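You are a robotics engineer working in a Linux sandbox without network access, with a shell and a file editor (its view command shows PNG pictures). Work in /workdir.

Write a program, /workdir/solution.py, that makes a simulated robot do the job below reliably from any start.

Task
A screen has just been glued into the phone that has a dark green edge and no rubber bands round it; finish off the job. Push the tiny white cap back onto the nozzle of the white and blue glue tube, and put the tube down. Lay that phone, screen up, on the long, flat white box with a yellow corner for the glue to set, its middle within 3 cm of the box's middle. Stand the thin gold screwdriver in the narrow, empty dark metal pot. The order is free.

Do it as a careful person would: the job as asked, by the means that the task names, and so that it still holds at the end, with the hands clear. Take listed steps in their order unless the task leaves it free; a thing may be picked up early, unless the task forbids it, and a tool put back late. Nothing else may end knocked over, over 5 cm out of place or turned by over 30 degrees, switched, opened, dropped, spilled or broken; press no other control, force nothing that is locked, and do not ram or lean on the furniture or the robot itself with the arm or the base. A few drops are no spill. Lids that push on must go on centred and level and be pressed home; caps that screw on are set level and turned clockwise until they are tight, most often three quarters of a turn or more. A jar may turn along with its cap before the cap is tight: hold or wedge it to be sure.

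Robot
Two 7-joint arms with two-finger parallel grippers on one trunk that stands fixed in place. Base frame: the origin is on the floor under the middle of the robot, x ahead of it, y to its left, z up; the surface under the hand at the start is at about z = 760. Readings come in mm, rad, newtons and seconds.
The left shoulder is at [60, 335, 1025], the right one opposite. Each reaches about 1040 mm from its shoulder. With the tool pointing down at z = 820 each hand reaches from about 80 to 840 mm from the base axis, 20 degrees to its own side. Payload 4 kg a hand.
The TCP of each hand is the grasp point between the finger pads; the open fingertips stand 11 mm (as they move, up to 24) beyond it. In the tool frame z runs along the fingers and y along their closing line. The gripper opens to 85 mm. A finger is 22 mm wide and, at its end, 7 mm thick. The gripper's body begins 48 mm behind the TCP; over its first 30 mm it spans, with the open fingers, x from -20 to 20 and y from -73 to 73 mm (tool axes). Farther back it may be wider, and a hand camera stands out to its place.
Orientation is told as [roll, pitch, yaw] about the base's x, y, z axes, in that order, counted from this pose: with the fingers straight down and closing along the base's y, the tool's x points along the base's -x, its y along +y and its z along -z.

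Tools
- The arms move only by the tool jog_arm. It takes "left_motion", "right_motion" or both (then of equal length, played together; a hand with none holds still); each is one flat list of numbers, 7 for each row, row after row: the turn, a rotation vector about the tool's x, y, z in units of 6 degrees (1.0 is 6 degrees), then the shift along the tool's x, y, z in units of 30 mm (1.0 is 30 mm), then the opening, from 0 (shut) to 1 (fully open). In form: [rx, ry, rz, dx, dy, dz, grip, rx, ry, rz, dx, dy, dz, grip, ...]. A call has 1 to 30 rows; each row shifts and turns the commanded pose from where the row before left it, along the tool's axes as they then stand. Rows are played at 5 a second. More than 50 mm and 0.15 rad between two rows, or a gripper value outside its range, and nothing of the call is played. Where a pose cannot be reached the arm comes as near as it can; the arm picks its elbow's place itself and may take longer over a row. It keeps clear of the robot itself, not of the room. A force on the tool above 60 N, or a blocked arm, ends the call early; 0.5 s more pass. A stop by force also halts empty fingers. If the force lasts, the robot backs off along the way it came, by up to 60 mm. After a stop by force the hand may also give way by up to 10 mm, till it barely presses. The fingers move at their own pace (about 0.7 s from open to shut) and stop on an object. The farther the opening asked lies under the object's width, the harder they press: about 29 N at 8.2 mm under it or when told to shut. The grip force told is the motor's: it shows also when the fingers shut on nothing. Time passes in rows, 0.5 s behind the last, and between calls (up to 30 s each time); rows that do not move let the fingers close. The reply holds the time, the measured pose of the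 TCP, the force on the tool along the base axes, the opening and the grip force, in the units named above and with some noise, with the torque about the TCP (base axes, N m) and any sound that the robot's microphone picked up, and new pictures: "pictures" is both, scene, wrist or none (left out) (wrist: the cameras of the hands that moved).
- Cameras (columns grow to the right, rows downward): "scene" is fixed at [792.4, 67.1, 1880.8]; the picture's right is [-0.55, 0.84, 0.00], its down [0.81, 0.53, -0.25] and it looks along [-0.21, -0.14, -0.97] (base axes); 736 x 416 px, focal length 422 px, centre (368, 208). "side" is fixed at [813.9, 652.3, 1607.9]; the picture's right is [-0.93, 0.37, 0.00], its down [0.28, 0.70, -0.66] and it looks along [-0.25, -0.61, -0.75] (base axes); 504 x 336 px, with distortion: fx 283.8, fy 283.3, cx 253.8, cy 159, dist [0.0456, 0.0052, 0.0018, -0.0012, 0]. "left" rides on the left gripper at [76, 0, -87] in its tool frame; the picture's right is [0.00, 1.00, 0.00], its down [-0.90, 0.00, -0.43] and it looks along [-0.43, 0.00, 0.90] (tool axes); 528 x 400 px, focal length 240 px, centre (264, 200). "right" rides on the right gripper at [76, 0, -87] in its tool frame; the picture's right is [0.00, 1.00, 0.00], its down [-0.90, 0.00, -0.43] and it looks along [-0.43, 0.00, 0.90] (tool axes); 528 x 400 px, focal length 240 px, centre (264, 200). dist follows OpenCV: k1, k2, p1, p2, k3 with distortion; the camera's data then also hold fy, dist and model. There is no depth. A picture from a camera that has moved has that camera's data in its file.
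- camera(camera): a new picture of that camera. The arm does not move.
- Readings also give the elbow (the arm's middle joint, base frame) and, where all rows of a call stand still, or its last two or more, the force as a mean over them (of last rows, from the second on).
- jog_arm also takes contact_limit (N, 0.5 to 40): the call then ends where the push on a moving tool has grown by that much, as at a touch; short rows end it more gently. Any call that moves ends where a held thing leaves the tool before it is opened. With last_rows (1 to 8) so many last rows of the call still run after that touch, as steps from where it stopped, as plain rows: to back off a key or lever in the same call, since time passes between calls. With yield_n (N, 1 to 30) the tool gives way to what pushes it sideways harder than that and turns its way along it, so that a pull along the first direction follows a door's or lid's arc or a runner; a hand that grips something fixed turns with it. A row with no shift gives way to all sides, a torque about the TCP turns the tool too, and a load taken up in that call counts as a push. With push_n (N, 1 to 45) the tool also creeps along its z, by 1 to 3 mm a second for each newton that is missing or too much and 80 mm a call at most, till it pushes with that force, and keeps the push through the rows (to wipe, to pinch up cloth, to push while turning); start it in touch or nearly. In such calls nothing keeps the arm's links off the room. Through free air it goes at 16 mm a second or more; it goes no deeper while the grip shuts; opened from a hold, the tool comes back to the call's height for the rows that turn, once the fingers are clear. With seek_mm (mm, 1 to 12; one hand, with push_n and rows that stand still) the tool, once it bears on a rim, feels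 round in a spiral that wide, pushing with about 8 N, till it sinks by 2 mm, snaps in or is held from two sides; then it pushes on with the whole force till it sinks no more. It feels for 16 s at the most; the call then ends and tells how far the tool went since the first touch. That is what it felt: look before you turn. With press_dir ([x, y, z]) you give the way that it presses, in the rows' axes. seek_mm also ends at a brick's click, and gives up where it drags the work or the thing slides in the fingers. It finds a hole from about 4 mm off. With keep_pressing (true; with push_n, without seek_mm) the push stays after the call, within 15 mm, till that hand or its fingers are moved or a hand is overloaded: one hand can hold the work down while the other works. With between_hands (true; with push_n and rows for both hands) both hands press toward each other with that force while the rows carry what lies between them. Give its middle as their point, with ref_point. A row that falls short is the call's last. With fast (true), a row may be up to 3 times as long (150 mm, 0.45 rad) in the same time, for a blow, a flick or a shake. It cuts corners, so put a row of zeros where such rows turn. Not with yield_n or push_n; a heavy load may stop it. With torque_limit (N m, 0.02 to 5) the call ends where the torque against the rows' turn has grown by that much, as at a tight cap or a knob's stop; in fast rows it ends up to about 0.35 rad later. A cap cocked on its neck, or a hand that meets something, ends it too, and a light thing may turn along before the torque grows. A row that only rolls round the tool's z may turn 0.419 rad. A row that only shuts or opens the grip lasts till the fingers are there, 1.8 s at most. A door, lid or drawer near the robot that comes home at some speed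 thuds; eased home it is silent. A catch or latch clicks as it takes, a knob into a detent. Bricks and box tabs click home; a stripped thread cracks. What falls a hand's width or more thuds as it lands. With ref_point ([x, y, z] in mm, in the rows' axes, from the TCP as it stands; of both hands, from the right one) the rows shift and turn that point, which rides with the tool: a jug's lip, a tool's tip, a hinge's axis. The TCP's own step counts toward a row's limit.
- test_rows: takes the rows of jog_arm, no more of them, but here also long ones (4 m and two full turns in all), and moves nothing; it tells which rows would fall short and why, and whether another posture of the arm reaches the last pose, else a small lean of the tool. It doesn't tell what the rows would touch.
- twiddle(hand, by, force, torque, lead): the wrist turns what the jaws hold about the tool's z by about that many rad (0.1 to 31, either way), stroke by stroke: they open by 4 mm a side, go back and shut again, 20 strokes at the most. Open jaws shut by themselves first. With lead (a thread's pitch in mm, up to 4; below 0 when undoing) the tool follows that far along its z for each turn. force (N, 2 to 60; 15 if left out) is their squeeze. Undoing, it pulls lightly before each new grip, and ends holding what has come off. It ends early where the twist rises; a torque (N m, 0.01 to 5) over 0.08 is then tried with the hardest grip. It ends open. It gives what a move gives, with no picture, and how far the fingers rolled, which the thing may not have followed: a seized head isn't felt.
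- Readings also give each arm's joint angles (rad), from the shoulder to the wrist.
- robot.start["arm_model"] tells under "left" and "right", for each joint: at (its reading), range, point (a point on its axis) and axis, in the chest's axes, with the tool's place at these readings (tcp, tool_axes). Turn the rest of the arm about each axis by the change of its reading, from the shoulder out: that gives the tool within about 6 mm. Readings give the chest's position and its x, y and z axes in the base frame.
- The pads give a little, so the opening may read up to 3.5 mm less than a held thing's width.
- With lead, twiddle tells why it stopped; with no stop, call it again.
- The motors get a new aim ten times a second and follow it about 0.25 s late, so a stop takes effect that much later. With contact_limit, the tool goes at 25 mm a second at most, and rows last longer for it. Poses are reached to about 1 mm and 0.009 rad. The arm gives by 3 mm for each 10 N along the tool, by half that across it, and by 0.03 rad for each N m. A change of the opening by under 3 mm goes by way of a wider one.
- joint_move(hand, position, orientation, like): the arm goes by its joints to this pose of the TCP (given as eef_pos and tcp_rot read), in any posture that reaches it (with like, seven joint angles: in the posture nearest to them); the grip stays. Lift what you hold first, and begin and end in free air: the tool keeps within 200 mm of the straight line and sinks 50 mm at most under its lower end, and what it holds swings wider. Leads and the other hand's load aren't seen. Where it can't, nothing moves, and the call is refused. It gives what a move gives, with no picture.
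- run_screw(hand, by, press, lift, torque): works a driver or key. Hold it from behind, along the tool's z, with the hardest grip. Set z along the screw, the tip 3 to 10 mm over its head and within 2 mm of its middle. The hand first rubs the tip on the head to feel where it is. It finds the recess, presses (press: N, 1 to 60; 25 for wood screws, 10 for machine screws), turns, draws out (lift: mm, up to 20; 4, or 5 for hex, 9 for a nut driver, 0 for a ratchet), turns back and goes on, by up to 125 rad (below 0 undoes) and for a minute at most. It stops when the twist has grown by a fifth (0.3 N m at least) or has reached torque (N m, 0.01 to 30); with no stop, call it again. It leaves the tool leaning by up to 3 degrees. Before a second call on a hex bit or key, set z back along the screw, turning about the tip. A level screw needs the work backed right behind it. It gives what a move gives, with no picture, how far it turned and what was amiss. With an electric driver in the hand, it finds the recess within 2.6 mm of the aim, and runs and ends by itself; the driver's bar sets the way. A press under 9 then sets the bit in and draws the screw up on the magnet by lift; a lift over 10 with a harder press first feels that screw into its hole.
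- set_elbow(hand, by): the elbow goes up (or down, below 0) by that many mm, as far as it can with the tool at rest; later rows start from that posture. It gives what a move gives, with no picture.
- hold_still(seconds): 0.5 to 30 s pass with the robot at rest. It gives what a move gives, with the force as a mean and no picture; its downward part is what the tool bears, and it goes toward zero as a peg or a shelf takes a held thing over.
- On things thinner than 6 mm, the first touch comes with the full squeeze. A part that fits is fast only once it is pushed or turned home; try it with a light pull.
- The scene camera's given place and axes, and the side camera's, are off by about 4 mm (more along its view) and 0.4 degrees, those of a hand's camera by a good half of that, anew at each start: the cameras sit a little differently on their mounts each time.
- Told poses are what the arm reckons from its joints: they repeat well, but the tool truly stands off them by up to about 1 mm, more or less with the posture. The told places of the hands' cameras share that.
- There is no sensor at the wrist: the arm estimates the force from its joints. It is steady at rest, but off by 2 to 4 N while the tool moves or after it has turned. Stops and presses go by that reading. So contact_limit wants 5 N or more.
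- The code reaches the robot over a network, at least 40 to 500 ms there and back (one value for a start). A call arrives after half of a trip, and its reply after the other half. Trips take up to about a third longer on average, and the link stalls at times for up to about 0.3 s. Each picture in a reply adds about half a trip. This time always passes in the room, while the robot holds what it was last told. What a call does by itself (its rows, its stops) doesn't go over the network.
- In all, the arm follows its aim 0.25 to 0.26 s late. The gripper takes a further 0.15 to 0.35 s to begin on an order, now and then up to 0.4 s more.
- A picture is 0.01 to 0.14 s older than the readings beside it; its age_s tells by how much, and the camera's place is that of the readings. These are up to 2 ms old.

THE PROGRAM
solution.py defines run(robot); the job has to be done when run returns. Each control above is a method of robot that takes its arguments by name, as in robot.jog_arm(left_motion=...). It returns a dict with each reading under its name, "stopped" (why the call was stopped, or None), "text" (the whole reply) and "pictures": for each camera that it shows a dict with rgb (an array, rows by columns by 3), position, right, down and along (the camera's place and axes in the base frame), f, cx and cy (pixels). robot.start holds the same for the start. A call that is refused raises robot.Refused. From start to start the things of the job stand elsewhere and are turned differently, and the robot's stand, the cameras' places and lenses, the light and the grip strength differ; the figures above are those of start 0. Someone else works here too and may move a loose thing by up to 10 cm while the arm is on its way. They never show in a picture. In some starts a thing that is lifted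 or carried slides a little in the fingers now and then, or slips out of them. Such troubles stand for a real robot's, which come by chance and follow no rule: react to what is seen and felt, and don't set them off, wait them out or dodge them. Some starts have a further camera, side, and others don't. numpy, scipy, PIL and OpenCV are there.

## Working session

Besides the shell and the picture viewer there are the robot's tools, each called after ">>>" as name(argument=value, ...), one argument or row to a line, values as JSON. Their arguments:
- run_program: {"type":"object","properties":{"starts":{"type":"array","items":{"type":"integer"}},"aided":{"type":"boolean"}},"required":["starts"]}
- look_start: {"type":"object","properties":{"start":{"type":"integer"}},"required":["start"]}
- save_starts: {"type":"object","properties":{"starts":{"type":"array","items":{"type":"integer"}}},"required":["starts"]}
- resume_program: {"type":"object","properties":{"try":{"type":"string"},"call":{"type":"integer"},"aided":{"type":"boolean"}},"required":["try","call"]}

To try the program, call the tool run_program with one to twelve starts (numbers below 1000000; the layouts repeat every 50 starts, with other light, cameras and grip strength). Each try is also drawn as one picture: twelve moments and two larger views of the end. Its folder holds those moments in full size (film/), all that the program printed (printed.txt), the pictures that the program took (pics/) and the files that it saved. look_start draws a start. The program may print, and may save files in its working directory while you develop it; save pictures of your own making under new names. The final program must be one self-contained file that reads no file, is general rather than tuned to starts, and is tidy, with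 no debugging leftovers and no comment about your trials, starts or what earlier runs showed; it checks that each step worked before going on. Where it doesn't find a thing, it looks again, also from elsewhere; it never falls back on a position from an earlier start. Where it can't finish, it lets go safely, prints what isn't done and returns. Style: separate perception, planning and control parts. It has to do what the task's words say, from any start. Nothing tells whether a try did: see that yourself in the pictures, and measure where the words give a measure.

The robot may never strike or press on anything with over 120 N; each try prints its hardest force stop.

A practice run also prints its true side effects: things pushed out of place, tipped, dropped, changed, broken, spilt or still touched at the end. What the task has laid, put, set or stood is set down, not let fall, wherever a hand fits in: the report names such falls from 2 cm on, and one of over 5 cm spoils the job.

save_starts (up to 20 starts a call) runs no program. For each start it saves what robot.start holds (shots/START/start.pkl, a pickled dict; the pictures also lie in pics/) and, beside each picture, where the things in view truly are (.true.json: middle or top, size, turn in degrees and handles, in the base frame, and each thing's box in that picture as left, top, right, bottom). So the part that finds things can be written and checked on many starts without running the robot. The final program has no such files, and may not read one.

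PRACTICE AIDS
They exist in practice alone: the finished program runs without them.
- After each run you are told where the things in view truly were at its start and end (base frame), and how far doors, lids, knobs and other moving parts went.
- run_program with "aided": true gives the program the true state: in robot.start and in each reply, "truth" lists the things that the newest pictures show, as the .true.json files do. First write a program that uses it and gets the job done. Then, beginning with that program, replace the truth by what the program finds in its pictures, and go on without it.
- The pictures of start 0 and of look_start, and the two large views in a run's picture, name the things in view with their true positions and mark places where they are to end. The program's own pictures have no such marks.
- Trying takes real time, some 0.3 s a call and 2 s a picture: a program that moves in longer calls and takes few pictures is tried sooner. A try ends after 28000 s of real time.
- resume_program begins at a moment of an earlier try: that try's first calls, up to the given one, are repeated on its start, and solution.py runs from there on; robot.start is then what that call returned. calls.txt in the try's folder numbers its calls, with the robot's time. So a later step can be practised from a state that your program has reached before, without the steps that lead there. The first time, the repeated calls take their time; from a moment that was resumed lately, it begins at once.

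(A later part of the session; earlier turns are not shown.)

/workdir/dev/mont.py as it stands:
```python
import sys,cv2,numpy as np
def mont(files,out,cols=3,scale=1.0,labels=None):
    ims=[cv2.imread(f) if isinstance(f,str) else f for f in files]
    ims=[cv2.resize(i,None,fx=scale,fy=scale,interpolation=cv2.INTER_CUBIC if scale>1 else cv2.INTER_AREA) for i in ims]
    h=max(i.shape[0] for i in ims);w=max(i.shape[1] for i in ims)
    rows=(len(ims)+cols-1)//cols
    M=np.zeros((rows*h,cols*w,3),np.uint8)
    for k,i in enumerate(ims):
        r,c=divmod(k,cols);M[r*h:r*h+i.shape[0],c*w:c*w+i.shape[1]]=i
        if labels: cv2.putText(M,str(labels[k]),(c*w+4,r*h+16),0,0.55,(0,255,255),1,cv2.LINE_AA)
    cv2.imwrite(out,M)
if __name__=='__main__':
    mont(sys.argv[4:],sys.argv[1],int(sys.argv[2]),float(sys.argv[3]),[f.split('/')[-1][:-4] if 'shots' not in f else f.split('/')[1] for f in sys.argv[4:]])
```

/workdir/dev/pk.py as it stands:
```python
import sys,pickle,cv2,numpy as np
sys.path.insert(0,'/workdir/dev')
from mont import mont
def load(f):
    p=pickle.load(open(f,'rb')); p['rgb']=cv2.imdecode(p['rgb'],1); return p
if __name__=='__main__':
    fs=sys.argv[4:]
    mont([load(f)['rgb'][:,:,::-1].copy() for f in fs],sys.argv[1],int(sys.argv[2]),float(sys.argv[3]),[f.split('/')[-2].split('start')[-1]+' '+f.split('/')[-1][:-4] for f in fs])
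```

```bash
cd /workdir; cat src/22_plan.py
```

```text
@functools.lru_cache(maxsize=64)
def hand_points(gap):
    """Points that fill the finger pads, and points that fill the rest of the hand."""
    clouds = []
    for part in hand_parts(gap):
        for axis in range(3):
            near, far = part.take(0, axis), part.take(1, axis)
            count = 2 + int(np.linalg.norm(far - near, axis=-1).max() / (6 if len(clouds) < 2 else 16))
            part = np.linspace(near, far, count, axis=axis)
        clouds.append(part.reshape(-1, 3))
    return np.vstack(clouds[:2]), np.vstack(clouds[2:])


def hand_boxes(tool, gap):
    """A hand as obstacles for the other one."""
    bounds = [(part.min((0, 1, 2)), part.max((0, 1, 2))) for part in hand_parts(gap)]
    return [Thing("hand", tool @ frame((low + high) / 2), tuple(high - low)) for low, high in bounds]


def leaning(yaw, lean):
    """The tool pointing down and leaning towards this heading, with its camera on that side."""
    return axes_from(heading(yaw) * np.sin(lean) - Z * np.cos(lean), heading(yaw))


def pinch_pose(spot, yaw, lean, width, lowest):
    """The tool pose whose pads hold the spot squarely, with the fingertips ending at the height lowest."""
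    rotation, slope = leaning(yaw, lean), max(abs(lean), 1e-3)
    depth = spot[2] - lowest
    towards = np.sign(lean) if lean else 1.0
    middle = (min(22 * np.cos(slope), depth / np.tan(slope)) - depth * np.tan(slope)) / 2
    corner = spot - heading(yaw) * towards * middle - Z * depth
    return frame(corner - rotation @ [-11 * towards, 0, finger_reach(width)], rotation)


@dataclass
class Grip:
    """How a kind of thing is held: its width there, the range of gaps that mean it is held, the opening to come
    with, and the fingertips' height over its support."""
    width: float
    least: float
    most: float
    opening: float
    floor: float


# Thin things are taken with the fingertips aimed this far up, so that they surely rest on the bench.
TOUCH_DOWN = -2.3
GRIPS = {"tube": Grip(35, 15, 45, 56, -0.3), "cap": Grip(10.5, 4, 14, 24, 1.0),
         "driver": Grip(7, 2.5, 12, 26, TOUCH_DOWN), "phone": Grip(74, 60, 79, 85, -0.3)}
HOVER = 60.0
# How far before its seat the cap is held for a last look.
STANDOFF = 50.0


@dataclass
class Grasp:
    side: str
    tool: np.ndarray
    thing: Thing
    cost: float

    def tool_for(self, thing_pose):
        return thing_pose @ np.linalg.inv(self.thing.pose) @ self.tool

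    def load(self, thing, tool):
        """The thing in the tool frame after the fingers, really standing at tool, have centred and squared it."""
        pose = np.linalg.inv(self.tool) @ self.thing.pose
        pose[[0, 2], 3] = apply(np.linalg.inv(tool), thing.centre)[[0, 2]]
        return thing.at(pose)


@dataclass
class Push:
    side: str
    start: np.ndarray
    way: np.ndarray
    outcome: Thing


class Planner:
    """Chooses grasps, places and paths that the arms reach and that keep clear of what is on the bench."""

    REACH = 715.0
    HAND_LENGTH = 309.5
    SIDE_LIMIT = 650.0

    def __init__(self, kinematics, bench):
        self.kinematics, self.bench = kinematics, bench

    def among(self, obstacles):
        """The planner for the same bench with these further things around."""
        return Planner(self.kinematics, replace(self.bench, clutter=self.bench.clutter + obstacles))

    def without(self, name):
        """The planner for the same bench once this thing has been taken away."""
        things = {key: thing for key, thing in self.bench.things.items() if key != name}
        return Planner(self.kinematics, replace(self.bench, things=things))

    def clearance(self, tool, gap, ignore=(), load=None, side_limit=SIDE_LIMIT):
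        """The least distance from the hand, and from points that it carries, to the things around."""
        pads, body = (apply(tool, cloud) for cloud in hand_points(gap))
        points = np.vstack([pads, body] + ([] if load is None else [apply(tool, load)]))
        if np.abs(points[:, 1]).max() > side_limit:
            return -np.inf
        return min(self.bench.distance(points, ignore), 2 * (body[:, 2].min() - BENCH_Z - TOUCH_DOWN))

    def costs(self, side, tools, gap, ignore=(), rise=HOVER, least=5.0):
        """What each tool pose costs, coming down on it from this much higher; infinite where it can't be taken."""
        tools = np.array(tools)
        raised = tools.copy()
        raised[:, 2, 3] += rise
        joints, margin = self.kinematics[side].solve(np.concatenate([tools, raised]))
        margin = np.minimum(margin, 2.75 - np.abs(joints[:, 6])).reshape(2, -1).min(0)
        crossing = -OUTWARD[side] * np.stack([tools[:, 1, 3], tools[:, 1, 3] - self.HAND_LENGTH * tools[:, 1, 2]])
        costs = np.full(len(tools), np.inf)
        for k in np.flatnonzero((margin > 0) & (crossing[0] < 290) & (crossing[1] < 270)):
            room = min(self.clearance(shifted(tools[k], Z * up), gap, ignore) for up in (0, 30))
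            if room > least:
                costs[k] = 2 * max(0, 0.3 - margin[k]) + max(0, 20 - room) / 12 + max(0, crossing[:, k].max()) / 500
        return costs

    def within_reach(self, side, tool):
        """The pose, drawn level towards the shoulder as far as is needed to reach it."""
        arm = tool[:3, 3] - tool[:3, 2] * self.HAND_LENGTH - self.kinematics[side].shoulder
        excess = np.linalg.norm(arm[:2]) - np.sqrt(max(self.REACH ** 2 - arm[2] ** 2, 0))
        return shifted(tool, -unit(arm * [1, 1, 0]) * max(excess, 0))

    def overhead(self, side, tool):
        """The pose, raised well over everything on the bench."""
        return self.within_reach(side, shifted(tool, Z * max(0, BENCH_Z + 230 - tool[2, 3])))

    def viewpoint(self, thing):
        """The side and the tool pose for a close look at a small thing from above, or None."""
        choices = list(itertools.product(np.radians([0, 40, -40, 80, -80]), np.radians([25.5, 40]), (175, 225)))
        tools = []
        for yaw, lean, distance in choices:
            rotation = leaning(yaw, lean)
            tools.append(frame(thing.centre - rotation @ (CAMERA_MOUNT + CAMERA_AXIS * distance), rotation))
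        for side in reversed(SIDES):
            costs = self.costs(side, tools, FULL_GAP, rise=20, least=20) + np.abs(choices) @ [0.3, 1, 0.02]
            if costs.min() < np.inf:
                return side, tools[costs.argmin()]
        return None

    @staticmethod
    def parking(side):
        return frame([440, OUTWARD[side] * 430, BENCH_Z + 240], leaning(0, 0.2))

    def route(self, side, start, joints, end, gap, load=None, ignore=()):
        """The lowest clear path between two poses that keeps the wrist within its range, or None."""
        kinematics = self.kinematics[side]
        hint = kinematics.yaw_between(joints, kinematics.solve(end)[0][0])
        cloud = np.vstack([*hand_points(gap)] + ([] if load is None else [load]))
        level = straight_path(start, end, hint)
        far = pose_gap(start, end)[0] > 60 or pose_gap(start, end)[1] > 0.3
        floor = BENCH_Z + (25 if load is not None or not far else 115)
        for lift in range(0, 161, 20):
            lows = np.array([apply(pose, cloud)[:, 2].min() for pose in level])
            path = [self.within_reach(side, shifted(pose, Z * max(0, floor + lift - low)))
                    for pose, low in zip(level, lows)]
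            *rooms, first, last = (self.clearance(pose, gap, ignore, load, self.SIDE_LIMIT + 30)
                                   for pose in path + [start, end])
            if min(rooms) > (25 if far else min(15, first - 1, last - 1)):
                return path + [end]
        return None

    def grasps(self, thing, sides, along, yaws, leans, liked_lean):
        """The grasps of a thing at a spot along its length, best first. Leans are in degrees."""
        grip, flat = GRIPS[thing.name], thing.resting(thing.centre, thing.yaw)
        floor = TOUCH_DOWN if thing.name == "cap" and not thing.upright else grip.floor
        choices = list(itertools.product(yaws, leans))
        tools = [thing.pose @ np.linalg.inv(flat.pose)
                 @ pinch_pose(flat.centre + flat.axis * along, yaw, np.radians(lean), grip.width, BENCH_Z + floor)
                 for yaw, lean in choices]
        # The fingertips may come right down on what a raised thing lies on.
        probes = [shifted(tool, Z * (4.5 - floor) * thing.raised) for tool in tools]
        found = [Grasp(side, tool, thing, cost + abs(lean - liked_lean) / 60) for side in sides
                 for tool, (_, lean), cost in zip(tools, choices, self.costs(side, probes, grip.opening, [thing.name], least=3))
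                 if cost < np.inf]
        return sorted(found, key=lambda grasp: grasp.cost)

    def middle_grasps(self, thing):
        """Any grasp across a thing, as near to its middle as there is room for."""
        yaws = thing.yaw + np.radians(range(0, 360, 45 if thing.upright else 180))
        for along in {"tube": (10, 25, -8), "driver": (-12, 6, -36), "phone": (0, 22, -22, 40, -40), "cap": (0,)}[thing.name]:
            grasps = self.grasps(thing, SIDES, along, yaws, range(-15, 51, 5), 0)
            if grasps:
                return grasps
        return []

    def tube_grasp(self, tube):
        """A grasp for the left hand that leaves the nozzle free and in its camera's view, or None."""
        return next(iter(self.grasps(tube, ["left"], -5, [tube.yaw + np.pi], range(0, 41, 5), 0)), None)

    def capping(self, cap, tube_grasp):
        """A grasp for the right hand that leaves the cap's mouth free, and the meeting that follows it, or None."""
        if cap.upright:
            choices = [(0, np.radians(range(0, 360, 15)), leans) for leans in ((0, 5, 10), (15, 20, 25, 30))]
        else:
            choices = [(-4.5, [cap.yaw + off], (0, 5, -5)) for off in (0, np.pi)]
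        for along, yaws, leans in choices:
            grasps = self.without("tube").grasps(cap, ["right"], along, yaws, leans, 0)
            if grasps and (meeting := self.meeting(tube_grasp, grasps[0])):
                return grasps[0], *meeting
        return None

    def driver_grasps(self, driver):
        """Grasps at the handle's end, with the tip in the camera's view."""
        return self.grasps(driver, SIDES, -36, [driver.yaw], range(20, 51, 5), 30)

    def placement(self, grasp, targets, ignore=(), rise=HOVER):
        """The best of the (thing's pose, cost) targets for this grasp, as (cost, thing's pose)."""
        tools = [grasp.tool_for(pose) for pose, _ in targets]
        costs = self.costs(grasp.side, tools, GRIPS[grasp.thing.name].opening, [grasp.thing.name, *ignore], rise)
        costs += [cost for _, cost in targets]
        return costs.min(), targets[costs.argmin()][0]

    def transfer(self, grasps, place):
        """The grasp that is best both for picking and for the placement that place(grasp) finds, or None."""
        totals = [grasp.cost + place(grasp)[0] for grasp in grasps]
        return grasps[int(np.argmin(totals))] if totals and min(totals) < np.inf else None

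    def into_pot(self, grasp):
        pot = self.bench["pot"]
        targets = [(Thing.standing("driver", pot.centre, yaw, BENCH_Z + POT_FLOOR).pose, 0.0)
                   for yaw in np.radians(range(0, 360, 12))]
        return self.placement(grasp, targets, ["pot"], rise=95)

    def onto_box(self, grasp):
        box = self.bench["box"]
        targets = [(Thing.lying("phone", box.centre, box.yaw + off, BENCH_Z + box.size[2]).pose,
                    1.5 * abs(wrap(off, np.pi))) for off in np.radians(range(0, 360, 6))]
        return self.placement(grasp, targets, ["box"], rise=45)

    def driver_grasp(self, driver):
        return self.transfer(self.driver_grasps(driver), self.into_pot)

    def phone_grasp(self, phone):
        return self.transfer(self.middle_grasps(phone), self.onto_box)

    def meeting(self, tube_grasp, cap_grasp):
        """Where the cap is pushed onto the tube, as the poses of the two when joined, or None.

        It is as low, as far from the bench's edges and as near to where the cap is taken as can be.
        """
        strains, tubes, caps = stances(tube_grasp, cap_grasp)
        cap_y, ignore = cap_grasp.thing.centre[1], ["tube", "cap"]
        places = sorted(((abs(depth - Bench.DEPTH / 2) + abs(y - cap_y) / 3 + height) / 120, self.bench.near_edge + depth, y, BENCH_Z + height)
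                        for depth in (65, 100, 135, 170) for y in range(-200, 241, 55) for height in (50, 85, 130)
                        if np.hypot(self.bench.near_edge + depth - cap_grasp.thing.centre[0], y - cap_y) > 90)
        best, least = None, np.inf
        for remoteness, *mouth in places:
            move = frame(mouth)
            costs = strains + remoteness
            for side, grasp, poses, back in (("left", tube_grasp, tubes, 0), ("right", cap_grasp, caps, 0),
                                             ("right", cap_grasp, caps, STANDOFF)):
                if (hopeful := costs < least - 0.2).any():
                    tools = grasp.tool_for(move @ poses[hopeful] @ frame([-back, 0, 0]))
                    costs[hopeful] += self.costs(side, tools, GRIPS[grasp.thing.name].opening, ignore, rise=20, least=15)
            for k in np.argsort(costs)[:20]:
                if costs[k] < least - 0.2 and self.can_meet(tube_grasp, move @ tubes[k], cap_grasp, move @ caps[k]):
                    best, least = (move @ tubes[k], move @ caps[k]), costs[k]
        return best

    def can_meet(self, tube_grasp, tube_pose, cap_grasp, cap_pose):
        """Whether the left hand can wait with the tube while the right one takes the cap and brings it, staying low."""
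        tube, lifted = tube_grasp.thing.at(tube_pose), shifted(cap_grasp.tool, Z * 35)
        if min(self.bench.distance(tube.points(), ["tube", "cap"]), tube.corners()[:, 2].min() - BENCH_Z) < 12:
            return False
        gap, waiting = GRIPS["cap"].opening, [tube, *hand_boxes(tube_grasp.tool_for(tube_pose), GRIPS["tube"].width)]
        coming = np.vstack([apply(shifted(lifted, Z * up), cloud) for up in (-35, 40, 120) for cloud in hand_points(gap)])
        if Bench(clutter=waiting).distance(coming) < 35:
            return False
        end = cap_grasp.tool_for(cap_pose @ frame([-STANDOFF, 0, 0]))
        path = self.among(waiting).route("right", lifted, self.kinematics["right"].solve(lifted)[0][0], end, gap,
                                         apply(np.linalg.inv(cap_grasp.tool), cap_grasp.thing.points()), ["tube", "cap"])
        return path is not None and max(pose[2, 3] for pose in path) < max(lifted[2, 3], end[2, 3]) + 45

    @staticmethod
    def cap_tool(tube, cap_grasp, back, offset=(0, 0)):
        """The tool pose that holds the cap's mouth in line with the nozzle, this far before its seat.

        The offset runs across the nozzle: along the finger pads, and from pad to pad.
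        """
        cap = cap_grasp.thing
        rotation = axes_from(-tube.axis, cap.pose[:3, 1]) @ axes_from(X, Y).T
        tool = cap_grasp.tool_for(frame(tube.front + tube.axis * (cap.size[0] / 2 + back), rotation))
        return shifted(tool, np.cross(tube.axis, tool[:3, 1]) * offset[0] + tool[:3, 1] * offset[1])

    def free_places(self, thing, yaws, near):
        """The thing as it would rest on free places of the bench, those near this point first."""
        spots = [(self.bench.near_edge + depth, y) for depth in range(70, 221, 30) for y in range(-420, 421, 30)]
        spots.sort(key=lambda spot: np.linalg.norm(spot - near[:2]))
        places = (thing.resting(spot, yaw) for spot, yaw in itertools.product(spots, yaws))
        return (place for place in places if self.bench.has_room(place, 22))

    def relocation(self, thing, suits):
        """A grasp and a free place on the bench from which the thing can be taken as suits(thing) demands."""
        grasps = self.middle_grasps(thing)
        near = 0.7 * np.array([self.bench.near_edge + 110, 0, BENCH_Z]) + 0.3 * thing.centre
        yaws = np.radians([0] if thing.upright else [45, 0, 90, 135, 180, 225, 270, 315])
        for goal in itertools.islice(self.free_places(thing, yaws, near), 200 if grasps else 0):
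            if suits(goal):
                grasp = self.transfer(grasps, lambda grasp: self.placement(grasp, [(goal.pose, 0.0)]))
                if grasp:
                    return grasp, goal
        return None

    def unblocking(self, thing):
        """The relocation of a neighbour that keeps the hands from this thing, or None."""
        for name in sorted(GRIPS.keys() & self.bench.things.keys() - {thing.name}):
            neighbour = self.bench[name]
            if neighbour.distance(thing.points()).min() < 70:
                freed = self.without(name)
                if freed.middle_grasps(thing) or freed.push(thing, freed.middle_grasps):
                    relocation = self.relocation(neighbour, lambda goal: thing.distance(goal.points()).min() > 110)
                    if relocation:
                        return relocation
        return None

    def near_home(self, grasp, home):
        """The best placement of a thing on, or just beside, the place where it used to rest."""
        targets = []
        for dx, dy, off in itertools.product((0, -18, 18), (0, -18, 18), (0, -0.2, 0.2)):
            place = home.resting(home.centre + [dx, dy, 0], home.yaw + off)
            if self.bench.distance(place.points(), [home.name]) > 8:
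                targets.append((place.pose, np.hypot(dx, dy) / 30 + 2 * abs(off)))
        return self.placement(grasp, targets) if targets else (np.inf, None)

    def anywhere(self, grasp, origin):
        """A pose in which a held thing can be put down: where it came from, or else on a free place nearby."""
        cost, pose = self.near_home(grasp, origin)
        places = self.free_places(origin, origin.yaw + np.radians([0, 45, -45, 90, -90]), grasp.thing.centre)
        while cost == np.inf:
            targets = [(place.pose, k / 20) for k, place in enumerate(itertools.islice(places, 20))]
            if not targets:
                return origin.pose
            cost, pose = self.placement(grasp, targets)
        return pose

    def push(self, thing, suits):
        """A push with shut fingers after which a lying thing suits, or else at least lies nearer or more freely."""
        def room(stage):
            return self.bench.distance(stage.points(), [thing.name])

        def merit(stage):
            return min(room(stage), 30) - max(stage.centre[0] - self.bench.near_edge - 130, 0)

        fallback, most, space = None, merit(thing) + 3, min(6, room(thing) - 1.5)
        for touches in pushing_spots(thing):
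            for distance, (touch, way) in itertools.product((25, 40, 55, 70, 90, 110), touches):
                sweep = slide(thing, touch, way * distance)
                if not all(self.bench.has_room(stage, space, margin=0) for stage in sweep):
                    continue
                done = suits(sweep[-1]) and suits(sweep[-2])
                if (done or merit(sweep[-1]) > most) and (push := self.push_from(touch, way, distance, sweep[-1])):
                    if done:
                        return push
                    fallback, most = push, merit(sweep[-1])
        return fallback

    def push_from(self, touch, across, distance, outcome):
        yaw, run_up = np.arctan2(-across[1], -across[0]), 12.0
        choices = list(itertools.product(np.radians([0, 15, -15, 30, -30]), np.radians(range(0, 51, 5))))
        tools = []
        for off, lean in choices:
            rotation = leaning(yaw + off, lean)
            corner = touch - across * (run_up + 6 * np.tan(lean) + 7 * abs(np.sin(off)))
            tools.append(frame([*corner[:2], BENCH_Z + 2] - rotation @ [-11, 0, finger_reach(0)], rotation))
        way = across * (distance + run_up)
        best, least = None, np.inf
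        for side in SIDES:
            costs = (self.costs(side, tools, 0, [outcome.name]) + [abs(off) + lean for off, lean in choices]
                     + self.costs(side, [shifted(tool, way) for tool in tools], 0, [outcome.name]))
            if costs.min() < least:
                best, least = Push(side, tools[costs.argmin()], way, outcome), costs.min()
        return best


def strain(side, tools):
    """How awkward tool poses are: tilted, pointing back or outward, the camera not looking down past the fingers."""
    camera_side, along = tools[..., :3, 0], tools[..., :3, 2]
    sight = tools[..., :3, :3] @ unit(Z * 18 - CAMERA_MOUNT)
    return (0.4 * np.arccos(-along[..., 2].clip(-1, 1)) ** 2 + 1.5 * np.maximum(-along[..., 0], 0) - 0.3 * along[..., 0]
            + np.maximum(OUTWARD[side] * along[..., 1], 0) + 1 + sight[..., 2] + 0.2 * (1 - camera_side[..., 0]))


def stances(tube_grasp, cap_grasp):
    """The easiest ways to hold the tube and the cap joined at the origin with the hands apart.

    Returns their strains, the tube's poses and the cap's poses.
    """
    spins = np.array([frame([0, 0, 0], turn(X, angle)) for angle in np.radians(range(0, 360, 15))])
    tube = frame([-SIZES["tube"][0] / 2, 0, 0])
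    left = spatial.cKDTree(apply(tube_grasp.tool_for(tube), np.vstack(hand_points(GRIPS["tube"].width))))
    right = np.vstack(hand_points(GRIPS["cap"].opening))
    seats = np.array([seat for seat in cap_seat(tube) @ spins
                      if left.query(apply(cap_grasp.tool_for(seat), right))[0].min() > 12]).reshape(-1, 4, 4)
    turns = np.concatenate([frame([0, 0, 0], turn(Z, yaw) @ turn(Y, -rise)) @ spins
                            for yaw in np.radians(range(0, 360, 30)) for rise in np.radians([0, 15, 30, 45])])
    tubes, caps = np.repeat(turns @ tube, len(seats), 0), (turns[:, None] @ seats).reshape(-1, 4, 4)
    strains = strain("left", tube_grasp.tool_for(tubes)) + strain("right", cap_grasp.tool_for(caps))
    easiest = np.argsort(strains)[:240:2]
    return strains[easiest], tubes[easiest], caps[easiest]


def pushing_spots(thing):
    """Where a thing can be touched and which way it is pushed from there: on its far side, its near side, its ends."""
    along = heading(thing.yaw) * thing.size[0] / 2
    across = heading(thing.yaw + np.pi / 2) * thing.size[1] / 2
    across *= -np.sign(across[0])
    for side in (1, -1):
        yield [(thing.centre + along * share - across * side, unit(across) * side) for share in (0.7, -0.7, 0.4, -0.4, 0)]
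    if thing.name == "phone":
        yield [(thing.centre - along * end - across * share, unit(along * end + across * share * slant))
               for end in (1, -1) for share in (0.55, -0.55) for slant in (1, 1.7)]


def slide(thing, touch, way):
    """The stages that a flat thing passes when one point of it is pushed along the bench."""
    steps = int(np.linalg.norm(way) / 8) + 1
    gyration = (0.38 * np.hypot(*thing.size[:2])) ** 2
    grabbed = apply(np.linalg.inv(thing.pose), touch)
    stages = [thing]
    for _ in range(steps):
        now = stages[-1]
        lever = now.pose[:3, :3] @ grabbed
        sideways = np.array([-lever[1], lever[0]])
        shift = np.linalg.solve(np.eye(2) + np.outer(sideways, sideways) / gyration, way[:2] / steps)
        stages.append(Thing.lying(thing.name, now.centre[:2] + shift, now.yaw + sideways @ shift / gyration))
    return stages
```

```bash
cd /workdir; cat src/40_job.py; cat dev/log.py dev/truth.py dev/build.sh dev/h3.py dev/lg.sh
```

```text
# ======================================================================================================
# The job
# ======================================================================================================

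class Worker:
    """Looks, travels, picks and puts, and keeps the knowledge of the bench up to date while it does."""

    # Where a hand's camera is taken to look over the bench: y on its own side, and the tool's lean in degrees.
    VIEWPOINTS = ((130, 25.5), (265, 42), (400, 25.5))
    # Each new survey is made from somewhere else.
    SURVEY_SHIFTS = ((0, 0, 0), (-10, 50, -10), (5, -55, 10), (-15, 25, -30))

    def __init__(self, robot):
        self.rig = Rig(robot)
        self.hands = self.rig.hands
        self.bench = Bench()
        self.planner = Planner(self.rig.kinematics, self.bench)
        self.eyes = Eyes(self.bench)
        self.survey_shifts = itertools.cycle(self.SURVEY_SHIFTS)
        self.origins = {}

    def survey(self):
        """Looks over the whole bench, and again from elsewhere while something is missing."""
        if not self.bench.near_edge:
            self.eyes.find_near_edge([View(self.rig.picture("scene"))])
        shots = {side: [] for side in SIDES}
        for shift in itertools.islice(self.survey_shifts, 3):
            for side, hand in self.hands.items():
                for y, lean in self.VIEWPOINTS:
                    rotation = leaning(0, np.radians(lean))
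                    camera = np.add(shift, [self.bench.near_edge + 40, y, BENCH_Z + 345]) * [1, OUTWARD[side], 1]
                    self.travel(hand, frame(camera - rotation @ CAMERA_MOUNT, rotation))
                    shots[side].append((self.rig.picture(side), hand.pose))
                self.park(hand)
            self.eyes.survey(shots)
            if not self.bench.missing:
                return

    def look(self, hand):
        return self.eyes.view(hand.side, self.rig.picture(hand.side), hand.pose, hand.gap)

    def locate(self, name, hand):
        """The thing as the hand's camera now sees it."""
        thing = self.eyes.find_again(self.bench[name], self.look(hand))
        if thing is None:
            raise Trouble(f"the {name} is not where it was")
        self.bench.things[name] = thing
        return thing

    def inspect(self, name):
        """Takes a close look at a thing that is too small for a survey to tell which way round it lies."""
        if viewpoint := self.planner.viewpoint(self.bench[name]):
            hand = self.hand_for(viewpoint[0], FULL_GAP)
            self.travel(hand, viewpoint[1])
            self.locate(name, hand)

    def regard_load(self, hand, destination=None):
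        """Finds out how the held thing now sits in the fingers, and that its destination has not been moved."""
        view = self.look(hand)
        hand.held = find_held(hand.held, view)
        if destination and not self.eyes.is_still_there(self.bench[destination], view.without([hand.held])):
            raise Trouble(f"the {destination} is not where it was")

    def travel(self, hand, target, ignore=()):
        load = hand.load.points() if hand.load else None
        gap = hand.gap if hand.load else max(hand.gap, hand.opening)
        planner = self.planner.among([box for other in self.hands.values() if other is not hand and other.load
                                      for box in (other.held, *hand_boxes(other.pose, other.gap))])
        for _ in range(2):
            path = planner.route(hand.side, hand.aim, hand.joints, target, gap, load, ignore)
            if path is None:
                raise Trouble(f"the {hand.side} hand has no clear way")
            if hand.follow(path):
                return
            if self.rig.readings["stopped"]:
                break
            hand.follow([self.planner.overhead(hand.side, hand.aim)])
            hand.change_posture(self.planner.overhead(hand.side, target))
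        raise Trouble(f"the {hand.side} arm was held up")

    def park(self, hand):
        target = self.planner.parking(hand.side)
        if not hand.is_at(target, 10):
            self.travel(hand, target)
        if hand.opening < FULL_GAP:
            hand.set_opening(FULL_GAP)
        if abs(hand.joints[2]) > 0.6:
            hand.change_posture(target)

    def hand_for(self, side, opening):
        """The hand of this side, with the other one out of its way unless that is holding something."""
        for other in self.hands.values():
            if other.side != side and not other.load:
                self.park(other)
        self.hands[side].opening = opening
        return self.hands[side]

    def pick(self, grasp):
        name, grip = grasp.thing.name, GRIPS[grasp.thing.name]
        hand = self.hand_for(grasp.side, grip.opening)
        self.travel(hand, shifted(grasp.tool, Z * HOVER))
        for height in (25, None):
            thing = self.locate(name, hand)
            if thing.axis @ grasp.thing.axis < 0.85:
                raise Trouble(f"the {name} does not lie as it seemed to")
            tool = grasp.tool_for(thing.pose)
            if height:
                hand.move(shifted(tool, Z * height))
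        hand.feel(tool)
        if not hand.is_at(tool, 5):
            raise Trouble(f"the fingers did not get down beside the {name}")
        hand.set_opening(0)
        if not grip.least < hand.gap < grip.most:
            hand.set_opening(grip.opening)
            raise Trouble(f"the fingers did not close on the {name}")
        hand.load = grasp.load(thing, hand.pose)
        self.origins[name] = self.bench.things.pop(name)
        hand.move(shifted(hand.aim, Z * 35), step=12)
        return hand

    def put(self, hand, pose, ignore=()):
        self.travel(hand, shifted(hand.grasp.tool_for(pose), Z * 28), ignore)
        self.lower(hand, pose)

    def lower(self, hand, pose):
        """Feels down until the held thing rests in this pose, lets go of it and rises."""
        thing, tool = hand.held.at(pose), hand.grasp.tool_for(pose)
        hand.feel(shifted(tool, -Z * 1.5), limit=7)
        if not hand.is_at(tool, 18):
            raise Trouble(f"something is in the way of the {thing.name}")
        hand.release()
        self.bench.things[thing.name] = thing
        hand.move(shifted(hand.aim, Z * HOVER))

    def grasp_for(self, name, plan):
        """What plan(thing) finds, once the thing has been moved or drawn to where it finds something."""
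        planner = self.planner
        for _ in range(6):
            if name == "cap" and not self.bench[name].upright:
                self.inspect(name)
            thing = self.bench[name]
            if grasp := plan(thing):
                return grasp
            relocation = planner.relocation(thing, plan)
            if not relocation and (push := planner.push(thing, plan if name == "phone" else planner.middle_grasps)):
                self.draw_near(push)
            elif relocation := relocation or planner.unblocking(thing):
                self.put(self.pick(relocation[0]), relocation[1].pose)
            else:
                break
        raise Trouble(f"the {name} is out of reach")

    def draw_near(self, push):
        name, hand = push.outcome.name, self.hand_for(push.side, 0)
        self.travel(hand, shifted(push.start, Z * 25))
        hand.feel(push.start)
        if not hand.is_at(push.start, 4):
            raise Trouble(f"the fingers did not get down behind the {name}")
        hand.feel(shifted(push.start, push.way), limit=20)
        hand.move(shifted(hand.aim, -unit(push.way) * 4))
        hand.move(shifted(hand.aim, Z * HOVER))
        self.park(hand)
        self.survey()

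    def recover(self, trouble):
        """Sets down whatever is held, away from where something has fallen, and parks both hands."""
        for _ in range(4):
            if isinstance(trouble, Slip):
                self.bench.clutter.append(Thing("fallen", frame([*trouble.thing.centre[:2], BENCH_Z]), (180, 180, 24)))
            try:
                for hand in sorted(self.hands.values(), key=lambda hand: (bool(hand.load), hand.side == "left")):
                    if hand.load:
                        self.put(hand, self.planner.anywhere(hand.grasp, self.origins[hand.load.name]))
                    self.park(hand)
                return
            except Trouble as next_trouble:
                trouble = next_trouble
                for hand in self.hands.values():
                    hand.follow([self.planner.within_reach(hand.side, shifted(hand.aim, Z * 20))])


class Job(Worker):
    """The steps of the job, each with the test that tells whether it is done."""

    TRIES = 6
    # Where the cap is tried, across the nozzle, while it does not go on.
    CAP_SEARCH = ((0, 0), (4, 0), (-4, 0), (0, 4), (0, -4), (0, 0))

    def __init__(self, robot):
        super().__init__(robot)
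        self.tube_home = None

    def cap_tube(self):
        planner, left, right = self.planner, self.hands["left"], self.hands["right"]
        tube_grasp = self.grasp_for("tube", planner.tube_grasp)
        cap_grasp, tube_pose, cap_pose = self.grasp_for("cap", lambda cap: planner.capping(cap, tube_grasp))
        self.pick(tube_grasp)
        self.travel(left, left.grasp.tool_for(tube_pose))
        self.pick(cap_grasp)
        self.regard_load(right)
        self.travel(right, right.grasp.tool_for(cap_pose @ frame([-STANDOFF, 0, 0])))
        self.join(left, right)
        self.bench.capped = True
        self.park(right)
        self.put(left, planner.anywhere(left.grasp, self.tube_home))

    def join(self, left, right):
        """Pushes the cap onto the nozzle, lets go of it once it holds, and draws the right hand back."""
        rest, standoff = left.aim, right.aim
        try:
            for offset in self.CAP_SEARCH:
                self.regard_load(right)
                self.regard_load(left)
                axis, start = left.held.axis, self.planner.cap_tool(left.held, right.grasp, 18, offset)
                right.move(start, step=12)
                self.rig.sounds.clear()
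                if right.feel(shifted(start, -axis * 58), limit=17) and self.holds(left, right, axis):
                    right.release()
                    return
                right.move(shifted(start, axis * 8), step=12)
                left.move(rest)
            raise Trouble("the cap would not snap onto the nozzle")
        finally:
            right.follow([standoff], step=12)

    def holds(self, left, right, axis):
        """Whether the tube comes along with a light pull on the cap."""
        left_before, right_before = left.pose, right.aim
        right.feel(shifted(right_before, axis * 5), limit=20)
        came = (left.pose - left_before)[:3, 3] @ axis
        right.feel(right_before, limit=20)
        return "pop" not in self.rig.sounds and came > (1.0 if "snap" in self.rig.sounds else 3.0)

    def stand_driver(self):
        hand = self.pick(self.grasp_for("driver", self.planner.driver_grasp))
        cost, pose = self.planner.into_pot(hand.grasp)
        if cost == np.inf:
            raise Trouble("the pot is out of reach")
        self.travel(hand, shifted(hand.grasp.tool_for(pose), Z * 95))
        for destination in (None, "pot"):
            self.regard_load(hand, destination)
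            tool = hand.grasp.tool_for(pose)
            hand.move(shifted(tool, Z * 80))
        hand.feel(shifted(tool, -Z * 4), limit=6)
        if not hand.is_at(tool, 15):
            raise Trouble("the screwdriver did not go down into the pot")
        self.regard_load(hand, "pot")
        hand.release()
        hand.move(shifted(hand.aim, Z * 25 - hand.aim[:3, 2] * 35), step=12)
        self.bench.potted = driver_is_in(self.bench["pot"], [self.look(hand)])
        hand.move(shifted(hand.aim, Z * 40))

    def lay_phone(self):
        hand = self.pick(self.grasp_for("phone", self.planner.phone_grasp))
        cost, pose = self.planner.onto_box(hand.grasp)
        if cost == np.inf:
            raise Trouble("the box is out of reach")
        self.travel(hand, shifted(hand.grasp.tool_for(pose), Z * 28), ["box"])
        self.regard_load(hand, "box")
        self.lower(hand, pose)

    def return_tube(self):
        def place(grasp):
            return self.planner.near_home(grasp, self.tube_home)

        hand = self.pick(self.grasp_for("tube", lambda tube: self.planner.transfer(self.planner.middle_grasps(tube), place)))
        self.put(hand, self.planner.anywhere(hand.grasp, self.tube_home))

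    def phone_is_on_box(self):
        phone, box = (self.bench.things.get(name) for name in ("phone", "box"))
        return bool(phone and box) and np.linalg.norm(phone.centre - box.centre - Z * 13) < 22

    def tube_is_home(self):
        tube, home = self.bench.things.get("tube"), self.tube_home
        return not (tube and home) or (np.linalg.norm(tube.centre - home.centre) < 38 and tube.axis @ home.axis > 0.93)

    def run(self):
        steps = {"the cap is not on the tube": (lambda: self.bench.capped, self.cap_tube),
                 "the tube is not back in its place": (self.tube_is_home, self.return_tube),
                 "the screwdriver is not in the pot": (lambda: self.bench.potted, self.stand_driver),
                 "the phone is not on the box": (self.phone_is_on_box, self.lay_phone)}
        tries = dict.fromkeys(steps, 0)
        for hand in self.hands.values():
            if not hand.change_posture(self.planner.parking(hand.side)):
                self.park(hand)
        for _ in range(self.TRIES * len(steps)):
            try:
                self.survey()
                self.tube_home = self.tube_home or self.bench.things.get("tube")
                pending = [fault for fault, (done, _) in steps.items() if not done() and tries[fault] < self.TRIES]
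                if not pending:
                    break
                for fault in sorted(pending, key=lambda fault: tries[fault] // 3):
                    done, step = steps[fault]
                    if not done():
                        tries[fault] += 1
                        step()
                for hand in self.hands.values():
                    self.park(hand)
            except Trouble as trouble:
                print(f"Trying again: {trouble}.")
                self.recover(trouble)
        faults = [fault for fault, (done, _) in steps.items() if not done()]
        print("Not done: " + "; ".join(faults) + "." if faults else "The job is done.")


def run(robot):
    Job(robot).run()


# ---- dev only: logging and picture saving
import os,sys,time,traceback
LOGF=None; TRUTH={}; STATE=dict(n=0,job=None,tag='')
def log(*a):
    print(*a,file=LOGF,flush=True)
def true_of(name):
    return next((t for t in TRUTH.values() if NAMES.get(t['name'])==name),None)
def off(thing):
    t=true_of(thing.name)
    if not t: return f"{thing.centre.round()}"
    tt=true_things([t])[0][thing.name]
    return f"{thing.centre.round()} err {(thing.centre-t['centre']).round(1)} yaw {np.degrees(thing.yaw):.0f}/{np.degrees(tt.yaw):.0f} tilt {np.degrees(np.arccos(min(1,thing.pose[2,2]))):.0f}/{t.get('tilt')}"
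def NOTE(key,thing,*nums):
    if sys._getframe(1).f_code.co_name!='search' and LOGF: log('     .',sys._getframe(1).f_code.co_name,key,off(thing),*[round(float(n),2) for n in nums[:3]])
_run=run
def run(robot):
    global LOGF
    LOGF=open('log.txt','w')
    for t in robot.start.get('truth',[]) or []: TRUTH[t['name']]=t
    job=Job(robot); STATE['job']=job; rig=job.rig; call=rig.call
    def logged(control,**a):
        r=call(control,**a)
        for t in r.get('truth',[]) or []: TRUTH[t['name']]=t
        if control!='camera':
            h=[s for s in SIDES if s+'_motion' in a or a.get('hand')==s]
            extra=[l[:150] for l in r['text'].split('\n') if not l.startswith(('left_','right_','chest','time_s','left joints','right joints'))]
            if not h: log(f"  {r['time_s']:.0f} {control}",*extra)
            for s in h:
                H=job.hands[s]; inh=''
                for G in job.hands.values():
                    t=G.load and true_of(G.load.name)
                    if t and t in (r.get('truth') or []): inh+=f" [{G.load.name} {(apply(np.linalg.inv(G.pose),t['centre'])-G.load.centre).round(0)} y{t['yaw']} t{t['tilt']}]"
                log(f"  {r['time_s']:.0f} {s[0]} {control[:4]} {H.pose[:3,3].round(1)} gap {H.gap} F {H.reading('wrist_force')} q {H.joints.round(1)}",inh,*extra)
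        return r
    rig.call=logged
    pic=rig.picture
    def picture(c):
        p0=pic(c); p=dict(p0); p['truth']=dict(TRUTH); p['hands']={s:(h.pose,h.gap,h.load and (h.load.name,h.load.pose)) for s,h in job.hands.items()}
        p['rgb']=cv2.imencode('.png',p['rgb'])[1]; p['camera']=c; p['near_edge']=job.bench.near_edge
        p['bench']={n:t.pose for n,t in job.bench.things.items()}
        fr=sys._getframe(1)
        if fr.f_code.co_name=='look': fr=fr.f_back
        nm=fr.f_code.co_name; tag={'locate':'check'}.get(nm,nm)+(fr.f_locals['name'] if nm=='locate' else fr.f_locals['hand'].load.name if nm=='regard_load' else '')
        pickle.dump(p,open(f"{STATE['n']:03d}_{tag}_{c}.pkl",'wb')); log('   pic',STATE['n'],tag,c); STATE['n']+=1
        return p0
    rig.picture=picture
    for nm in ('pick','put','draw_near','recover','cap_tube','stand_driver','lay_phone','return_tube','survey','holds','inspect'):
        def wrapf(nm=nm,f=getattr(job,nm)):
            def g(*a,**k):
                d=''
                if nm=='pick': d=f"{a[0].thing.name} {a[0].side} lean {np.degrees(np.arccos(-a[0].tool[2,2])):.0f}"
                if nm=='recover': d=str(a[0])
                if nm=='holds': l0=a[0].pose
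                log(nm.upper(),d); r=f(*a,**k)
                if nm=='holds': log('HOLDS',r,rig.sounds)
                if nm=='survey':
                    b=job.bench; log('   = edge',b.near_edge,'capped',b.capped,'potted',b.potted,'missing',b.missing,'clutter',len(b.clutter),'mount',{s:e.round(1).tolist() for s,e in job.eyes.mount_errors.items()})
                    for t in b.things.values(): log('   =',t.name,off(t))
                return r
            return g
        setattr(job,nm,wrapf())
    if 'hook' in globals(): hook(job)
    try: job.run()
    except Exception as e:
        log(traceback.format_exc()); print('CRASH',repr(e)[:100])
import json,glob,pickle
NAMES={'glue tube':'tube','glue cap':'cap','pentalobe screwdriver':'driver','green phone':'phone','screen box':'box','steel pot':'pot'}
def true_things(lst):
    out={};clutter=[]
    for t in lst:
        n=NAMES.get(t['name']); c=np.array(t['centre']); y=np.radians(t.get('yaw',0))
        if n=='tube': th=Thing.lying(n,c,y-np.pi/2); th.pose[2,3]=c[2]
        elif n=='cap':
            th=Thing.standing(n,c) if t['tilt']<45 else Thing.lying(n,c,y+np.pi/2); th.pose[2,3]=c[2]
        elif n=='driver':
            th=Thing.lying(n,c,y+np.pi); th.pose[2,3]=c[2]
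        elif n: th=Thing.lying(n,c,y); th.pose[2,3]=c[2]
        else:
            if t['name']=='watch display': clutter.append(Thing('clutter',frame([*c[:2],772]),(40,46,24)))
            continue
        out[n]=th
    return out,clutter
def start_truth(s):
    th={}
    for f in glob.glob(f'/workdir/shots/{s}/pics/*.true.json'):
        for t in json.load(open(f))['things']: th[t['name']]=t
    c=np.array(th['glue tube']['centre']); o=np.round((c-[650,-61,768])/50)*50
    th.setdefault('glue cap',dict(name='glue cap',centre=list(o+[630,-150,769]),yaw=-90,tilt=0))
    th.setdefault('watch display',dict(name='watch display',centre=list(o+[620,-280,764]),yaw=-90,tilt=0))
    return list(th.values()),o
cat src/*.py dev/truth.py dev/log.py $1 > solution.py
def hook(job):
    ct=job.cap_tube; job.TRIES=2
    def cap_tube():
        ct(); raise ValueError('stop')
    job.cap_tube=cap_tube
    def stop(): raise ValueError('stop')
    job.stand_driver=stop
# lg.sh run from to : compact log
sed -n "/$2/,/$3/p" runs/$1/log.txt | grep -v "pic " | sed -e 's/q \[[^]]*\]//; s/F \[[^]]*\]//; s/ jog_//; s/  */ /g; s/\[ /[/g; s/stopped in row.*the force on the tool changed.*/TOUCH/' | cut -c1-${4:-150}
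```

```bash
cd /workdir; cat dev/pe.py dev/th.py /tmp/v2.py; ls runs | tr '\n' ' '; ls runs/024* | head -80 | tr '\n' ' '
```

```text
"""offline perception helpers"""
import sys,glob,pickle,os,time
sys.path.insert(0,'/workdir/dev')
import numpy as np,cv2
from mont import mont
from pk import load
_src=''.join(open(f).read() for f in sorted(glob.glob('/workdir/src/*.py'))+['/workdir/dev/truth.py'])
open('/tmp/build%d.py'%(os.getpid()%2),'w').write(_src); exec(compile(_src,'/tmp/build%d.py'%(os.getpid()%2),'exec'))
RUNS=sorted(glob.glob('/workdir/runs/013_start*')+glob.glob('/workdir/runs/016_start*'))
def intool(p):
    T=p['hands'][p['camera']][0]; q=dict(p); q['position']=apply(np.linalg.inv(T),p['position'])
    for k in('right','down','along'): q[k]=np.array(p[k])@T[:3,:3]
    return q
def draw(view,parts,img=None,sc=1,col=(0,255,0),hid=()):
    if img is None: img=cv2.resize(np.uint8(255*(view.image[:,:,::-1]/255).clip(0,1)**0.8),None,fx=sc,fy=sc,interpolation=cv2.INTER_CUBIC)
    pts,_=view.outline(parts,hid)
    for u in (view.project(pts)+0.5)*sc-0.5: cv2.circle(img,(int(round(u[0])),int(round(u[1]))),0 if sc<3 else 1,col,-1)
    return img
_ME={}
def mounts(r):
    f=f'{r}/mount.npy'
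    if r not in _ME:
        if not os.path.exists(f):
            np.save(f,[mount_error([(p,p['hands'][s][0]) for p in map(load,sorted(glob.glob(f'{r}/*survey_{s}.pkl'))[:3])]) for s in SIDES])
        _ME[r]=dict(zip(SIDES,np.load(f)))
    return _ME[r]
def getview(f):
    p=load(f); c=p['camera']
    v=View(p) if c=='scene' else View(p,*p['hands'][c][:2],mounts(os.path.dirname(f))[c])
    v.p=p; v.truth=true_things(p['truth'].values())[0]; v.name=f.split('start')[-1][:-4]; return v
def crop(view,parts,sc,size,others=()):
    img=draw(view,parts,sc=sc)
    for o in others: img=draw(view,o,img,sc,(0,0,255))
    c=((view.project(np.vstack(parts)).min(0)+view.project(np.vstack(parts)).max(0))/2+0.5)*sc
    return cv2.getRectSubPix(img,size,(float(c[0]),float(c[1])))
def world(t): return [apply(t.pose,p) for p in SHAPES[t.name]]
NOTES=[]
def NOTE(*a): NOTES.append(a)
def surveys(r):
    fs=sorted(glob.glob(f'{r}/*survey_*.pkl'),key=lambda f:int(os.path.basename(f)[:3]))
    return [fs[i:i+7] for i in range(0,len(fs)-6,7)]
def do_survey(fs,gain=1):
    ps=[load(f) for f in fs]; eyes=Eyes(Bench())
    for p in ps: p['rgb']=np.uint8((p['rgb']*np.float32(gain)).clip(0,255))
    if gain==1: eyes.mount_errors=dict(mounts(os.path.dirname(fs[0])))
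    eyes.survey({s:[(p,p['hands'][s][0]) for p in ps if p['camera']==s] for s in SIDES}); return eyes,ps
"""held test: th.py names"""
exec(open('/workdir/dev/pe.py').read())
np.set_printoptions(precision=1,suppress=True,linewidth=200)
for name in sys.argv[1].split(','):
    rows=[];N=[];ims=[]
    for r in RUNS[12:]:
        for f in sorted(glob.glob(f'{r}/*_regard_load{name}_*.pkl')):
            v=getview(f); ld=v.p['hands'][v.p['camera']][2]; t=Thing(name,v.tool@ld[1],SIZES[name]); R=v.tool[:3,:3]
            tc=np.array([x for x in v.p['truth'].values() if NAMES.get(x['name'])==name][0]['centre'])
            t0=time.time(); fd=find_held(t,v.tool,[v]); q=NOTES[-1][2]
            rows.append([*(t.centre-tc)@R,*(fd.centre-tc)@R,*np.degrees(turn_vector(fd.pose[:3,:3]@t.pose[:3,:3].T))@R,q*100,time.time()-t0]); N.append(v.name[:6])
            sc={'cap':5,'tube':1.6,'driver':2,'phone':1}[name]
            ims.append(crop(v,world(fd),sc,(230,400) if name!='cap' else (230,260),[world(t)]))
    for n,r in zip(N,rows): print(n,np.array(r))
    mont(ims[:16],f'/tmp/h_{name}.png',8,1,N)
exec(open('dev/pe.py').read())
ims=[]
fs=[f for r in sys.argv[1].split(',') for f in sorted(glob.glob('runs/'+r+'/*regard_loadcap*.pkl'))]
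for f in fs[:int(sys.argv[2])]:
    v=getview(f); ld=v.p['hands'][v.p['camera']][2]; t=Thing(ld[0],v.tool@ld[1],SIZES[ld[0]])
    img=cv2.resize(np.uint8(255*(v.p['rgb'][190:280,224:304,::-1]/255)**0.7),None,fx=4,fy=4,interpolation=cv2.INTER_CUBIC)
    tc=true_things(v.p['truth'].values())[0]['cap'].centre; loc=apply(np.linalg.inv(v.tool),tc)
    u=(v.project(tc)[0]+0.5-[224,190])*4; cv2.circle(img,(int(u[0]),int(u[1])),3,(0,0,255),-1)
    cv2.putText(img,f"{v.name[:6]} g{v.gap} {loc.round(0)}",(2,14),0,0.5,(0,255,0),1); ims.append(img)
n=5
cv2.imwrite('/tmp/a.png',np.vstack([np.hstack(ims[i:i+n]+[ims[0]*0]*(n-len(ims[i:i+n]))) for i in range(0,len(ims),n)]))
003_start0 004_start0 005_start0 006_start0 007_start0 008_start2 009_start0 010_start0 010_start1 010_start3 010_start4 010_start5 010_start7 011_start5 012_start11 012_start14 012_start15 012_start21 012_start23 012_start27 012_start34 012_start4 012_start5 012_start7 012_start8 012_start9 013_start11 013_start14 013_start15 013_start21 013_start23 013_start27 013_start34 013_start4 013_start5 013_start7 013_start8 013_start9 014_start14 015_start14 016_start10 016_start12 016_start13 016_start16 016_start17 016_start18 016_start19 016_start2 016_start20 016_start22 016_start24 016_start6 017_start25 017_start26 017_start28 018_start23 019_start8 020_start13 020_start17 020_start6 021_start10 021_start13 021_start17 021_start18 021_start19 021_start23 021_start27 021_start8 022_start8 023_start23 024_start27 000_survey_scene.pkl 001_survey_left.pkl 002_survey_left.pkl 003_survey_left.pkl 004_survey_right.pkl 005_survey_right.pkl 006_survey_right.pkl 007_checkcap_right.pkl 008_checktube_left.pkl 009_checktube_left.pkl 010_checkcap_right.pkl 011_checkcap_right.pkl 012_regard_loadcap_right.pkl 013_regard_loadcap_right.pkl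 014_regard_loadtube_left.pkl 015_regard_loadcap_right.pkl 016_regard_loadtube_left.pkl 017_survey_left.pkl 018_survey_left.pkl 019_survey_left.pkl 020_survey_right.pkl 021_survey_right.pkl 022_survey_right.pkl 023_checkcap_right.pkl 024_checkcap_left.pkl 025_checkcap_left.pkl 026_checkcap_right.pkl 027_checktube_left.pkl 028_checktube_left.pkl 029_checkcap_right.pkl 030_checkcap_right.pkl 031_regard_loadcap_right.pkl 032_regard_loadcap_right.pkl 033_regard_loadtube_left.pkl 034_regard_loadcap_right.pkl 035_regard_loadtube_left.pkl 036_regard_loadcap_right.pkl 037_regard_loadtube_left.pkl 038_regard_loadcap_right.pkl 039_regard_loadtube_left.pkl 040_regard_loadcap_right.pkl 041_regard_loadtube_left.pkl calls.txt film film.png log.txt mount.npy pics printed.txt solution.py 
```

```bash
cd /workdir; for r in runs/022* runs/023* runs/024*; do echo == $r; grep -E "find_held|HOLDS|PICK|RECOVER|snap" $r/log.txt | cut -c1-170; done
```

```text
== runs/022_start8
PICK tube left lean 0
PICK cap right lean 0
     . find_held cap [ 640. -116.  798.] err [ 0.6 -1.   0.2] yaw 81/-121 tilt 11/93 0.35
     . find_held cap [593.  20. 810.] err [ 1.4 -1.1  0.5] yaw 0/-170 tilt 30/83 0.34
     . find_held tube [704.  21. 810.] err [ 0.6 -0.2 -0. ] yaw -180/-178 tilt 60/89 0.37
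  206 r jog_ [656.1  15.5 826. ] gap 10.9 F [0.3, 0.5, 0.4] q [ 0.1  1.3 -0.7  0.7  0.1  1.3 -0.3]  [tube [-0.  0. -1.] y-88.0 t91] [cap [-2.  0.  2.] y97.0 t86] heard: s
HOLDS 
HOLDS True ['snap']
== runs/023_start23
PICK tube left lean 5
RECOVER the tube is not in the fingers
PICK tube left lean 20
PICK cap right lean 5
     . find_held cap [ 741. -243.  798.] err [-1.6  1.2  0.4] yaw 151/-25 tilt 11/94 0.44
     . find_held cap [668.  49. 811.] err [-4.9  1.3  0. ] yaw -31/-25 tilt 75/90 0.12
     . find_held tube [763.  -5. 809.] err [1.3 0.8 0.3] yaw 150/156 tilt 60/89 0.37
HOLDS 
HOLDS False []
     . find_held cap [689.  39. 814.] err [-11.4  -0.8   2.4] yaw -43/-13 tilt 75/87 0.12
     . find_held tube [762.  -5. 810.] err [0.2 0.9 0.7] yaw 154/156 tilt 61/89 0.39
RECOVER the cap is not in the fingers
PICK tube right lean 15
== runs/024_start27
PICK tube left lean 0
PICK cap right lean 0
     . find_held cap [ 670. -261.  798.] err [-0.3 -0.3 -1.3] yaw 62/-128 tilt 11/94 0.35
     . find_held cap [660. -90. 810.] err [-0.8 -1.8  1.6] yaw -0/-176 tilt 45/85 0.27
     . find_held tube [770. -90. 809.] err [0.8 0.2 0.1] yaw 180/-179 tilt 45/89 0.4
HOLDS 
HOLDS False []
     . find_held cap [683. -91. 810.] err [ 2.4 -1.3  0.6] yaw -1/-178 tilt 45/89 0.27
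     . find_held tube [768. -91. 808.] err [-0.5 -1.2 -0.5] yaw -179/-178 tilt 45/92 0.39
HOLDS 
HOLDS False []
RECOVER the cap is not in the fingers
PICK cap left lean 40
PICK tube left lean 0
PICK cap right lean 5
     . find_held cap [719. -58. 798.] err [-0.5  0.5 -1.3] yaw 90/92 tilt 11/94 0.38
     . find_held cap [659.  75. 811.] err [ 1.7 -1.1  1.5] yaw -0/3 tilt 45/88 0.28
     . find_held tube [768.  75. 809.] err [ 1.9  0.1 -0.9] yaw -179/-177 tilt 60/89 0.28
HOLDS 
HOLDS False []
     . find_held cap [680.  73. 809.] err [ 2.  -1.   1.1] yaw -1/1 tilt 45/88 0.32
     . find_held tube [765.  73. 809.] err [-1.1 -2.1 -1.3] yaw -179/-178 tilt 60/89 0.3
HOLDS 
HOLDS False []
     . find_held cap [680.  69. 814.] err [ 0.7  0.3 -0.4] yaw -1/1 tilt 45/88 0.29
     . find_held tube [766.  72. 808.] err [-0.2 -2.6 -1.6] yaw -177/-178 tilt 60/90 0.29
HOLDS 
HOLDS False []
     . find_held cap [680.  74. 807.] err [0.5 0.2 0.5] yaw -1/1 tilt 45/88 0.33
     . find_held tube [766.  72. 808.] err [-0.1 -2.4 -1.6] yaw -178/-179 tilt 60/91 0.29
HOLDS 
HOLDS False []
     . find_held cap [680.  68. 806.] err [ 0.5 -0.2 -0.5] yaw 1/2 tilt 45/90 0.33
     . find_held tube [766.  72. 808.] err [-0.8 -0.7 -0.8] yaw 180/-180 tilt 60/93 0.3
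  400 r jog_ [713.8  60.1 821.5] gap 10.9 F [-0.2, -1.6, 0.8] q [ 0.1  1.3 -0.5  0.6 -0.4  1.2  0. ]  [tube [ 1.  0. -4.] y-91.0 t93] [cap [-0. -0. -1.] y-82.0 t91] heard
HOLDS 
HOLDS True ['snap']
```

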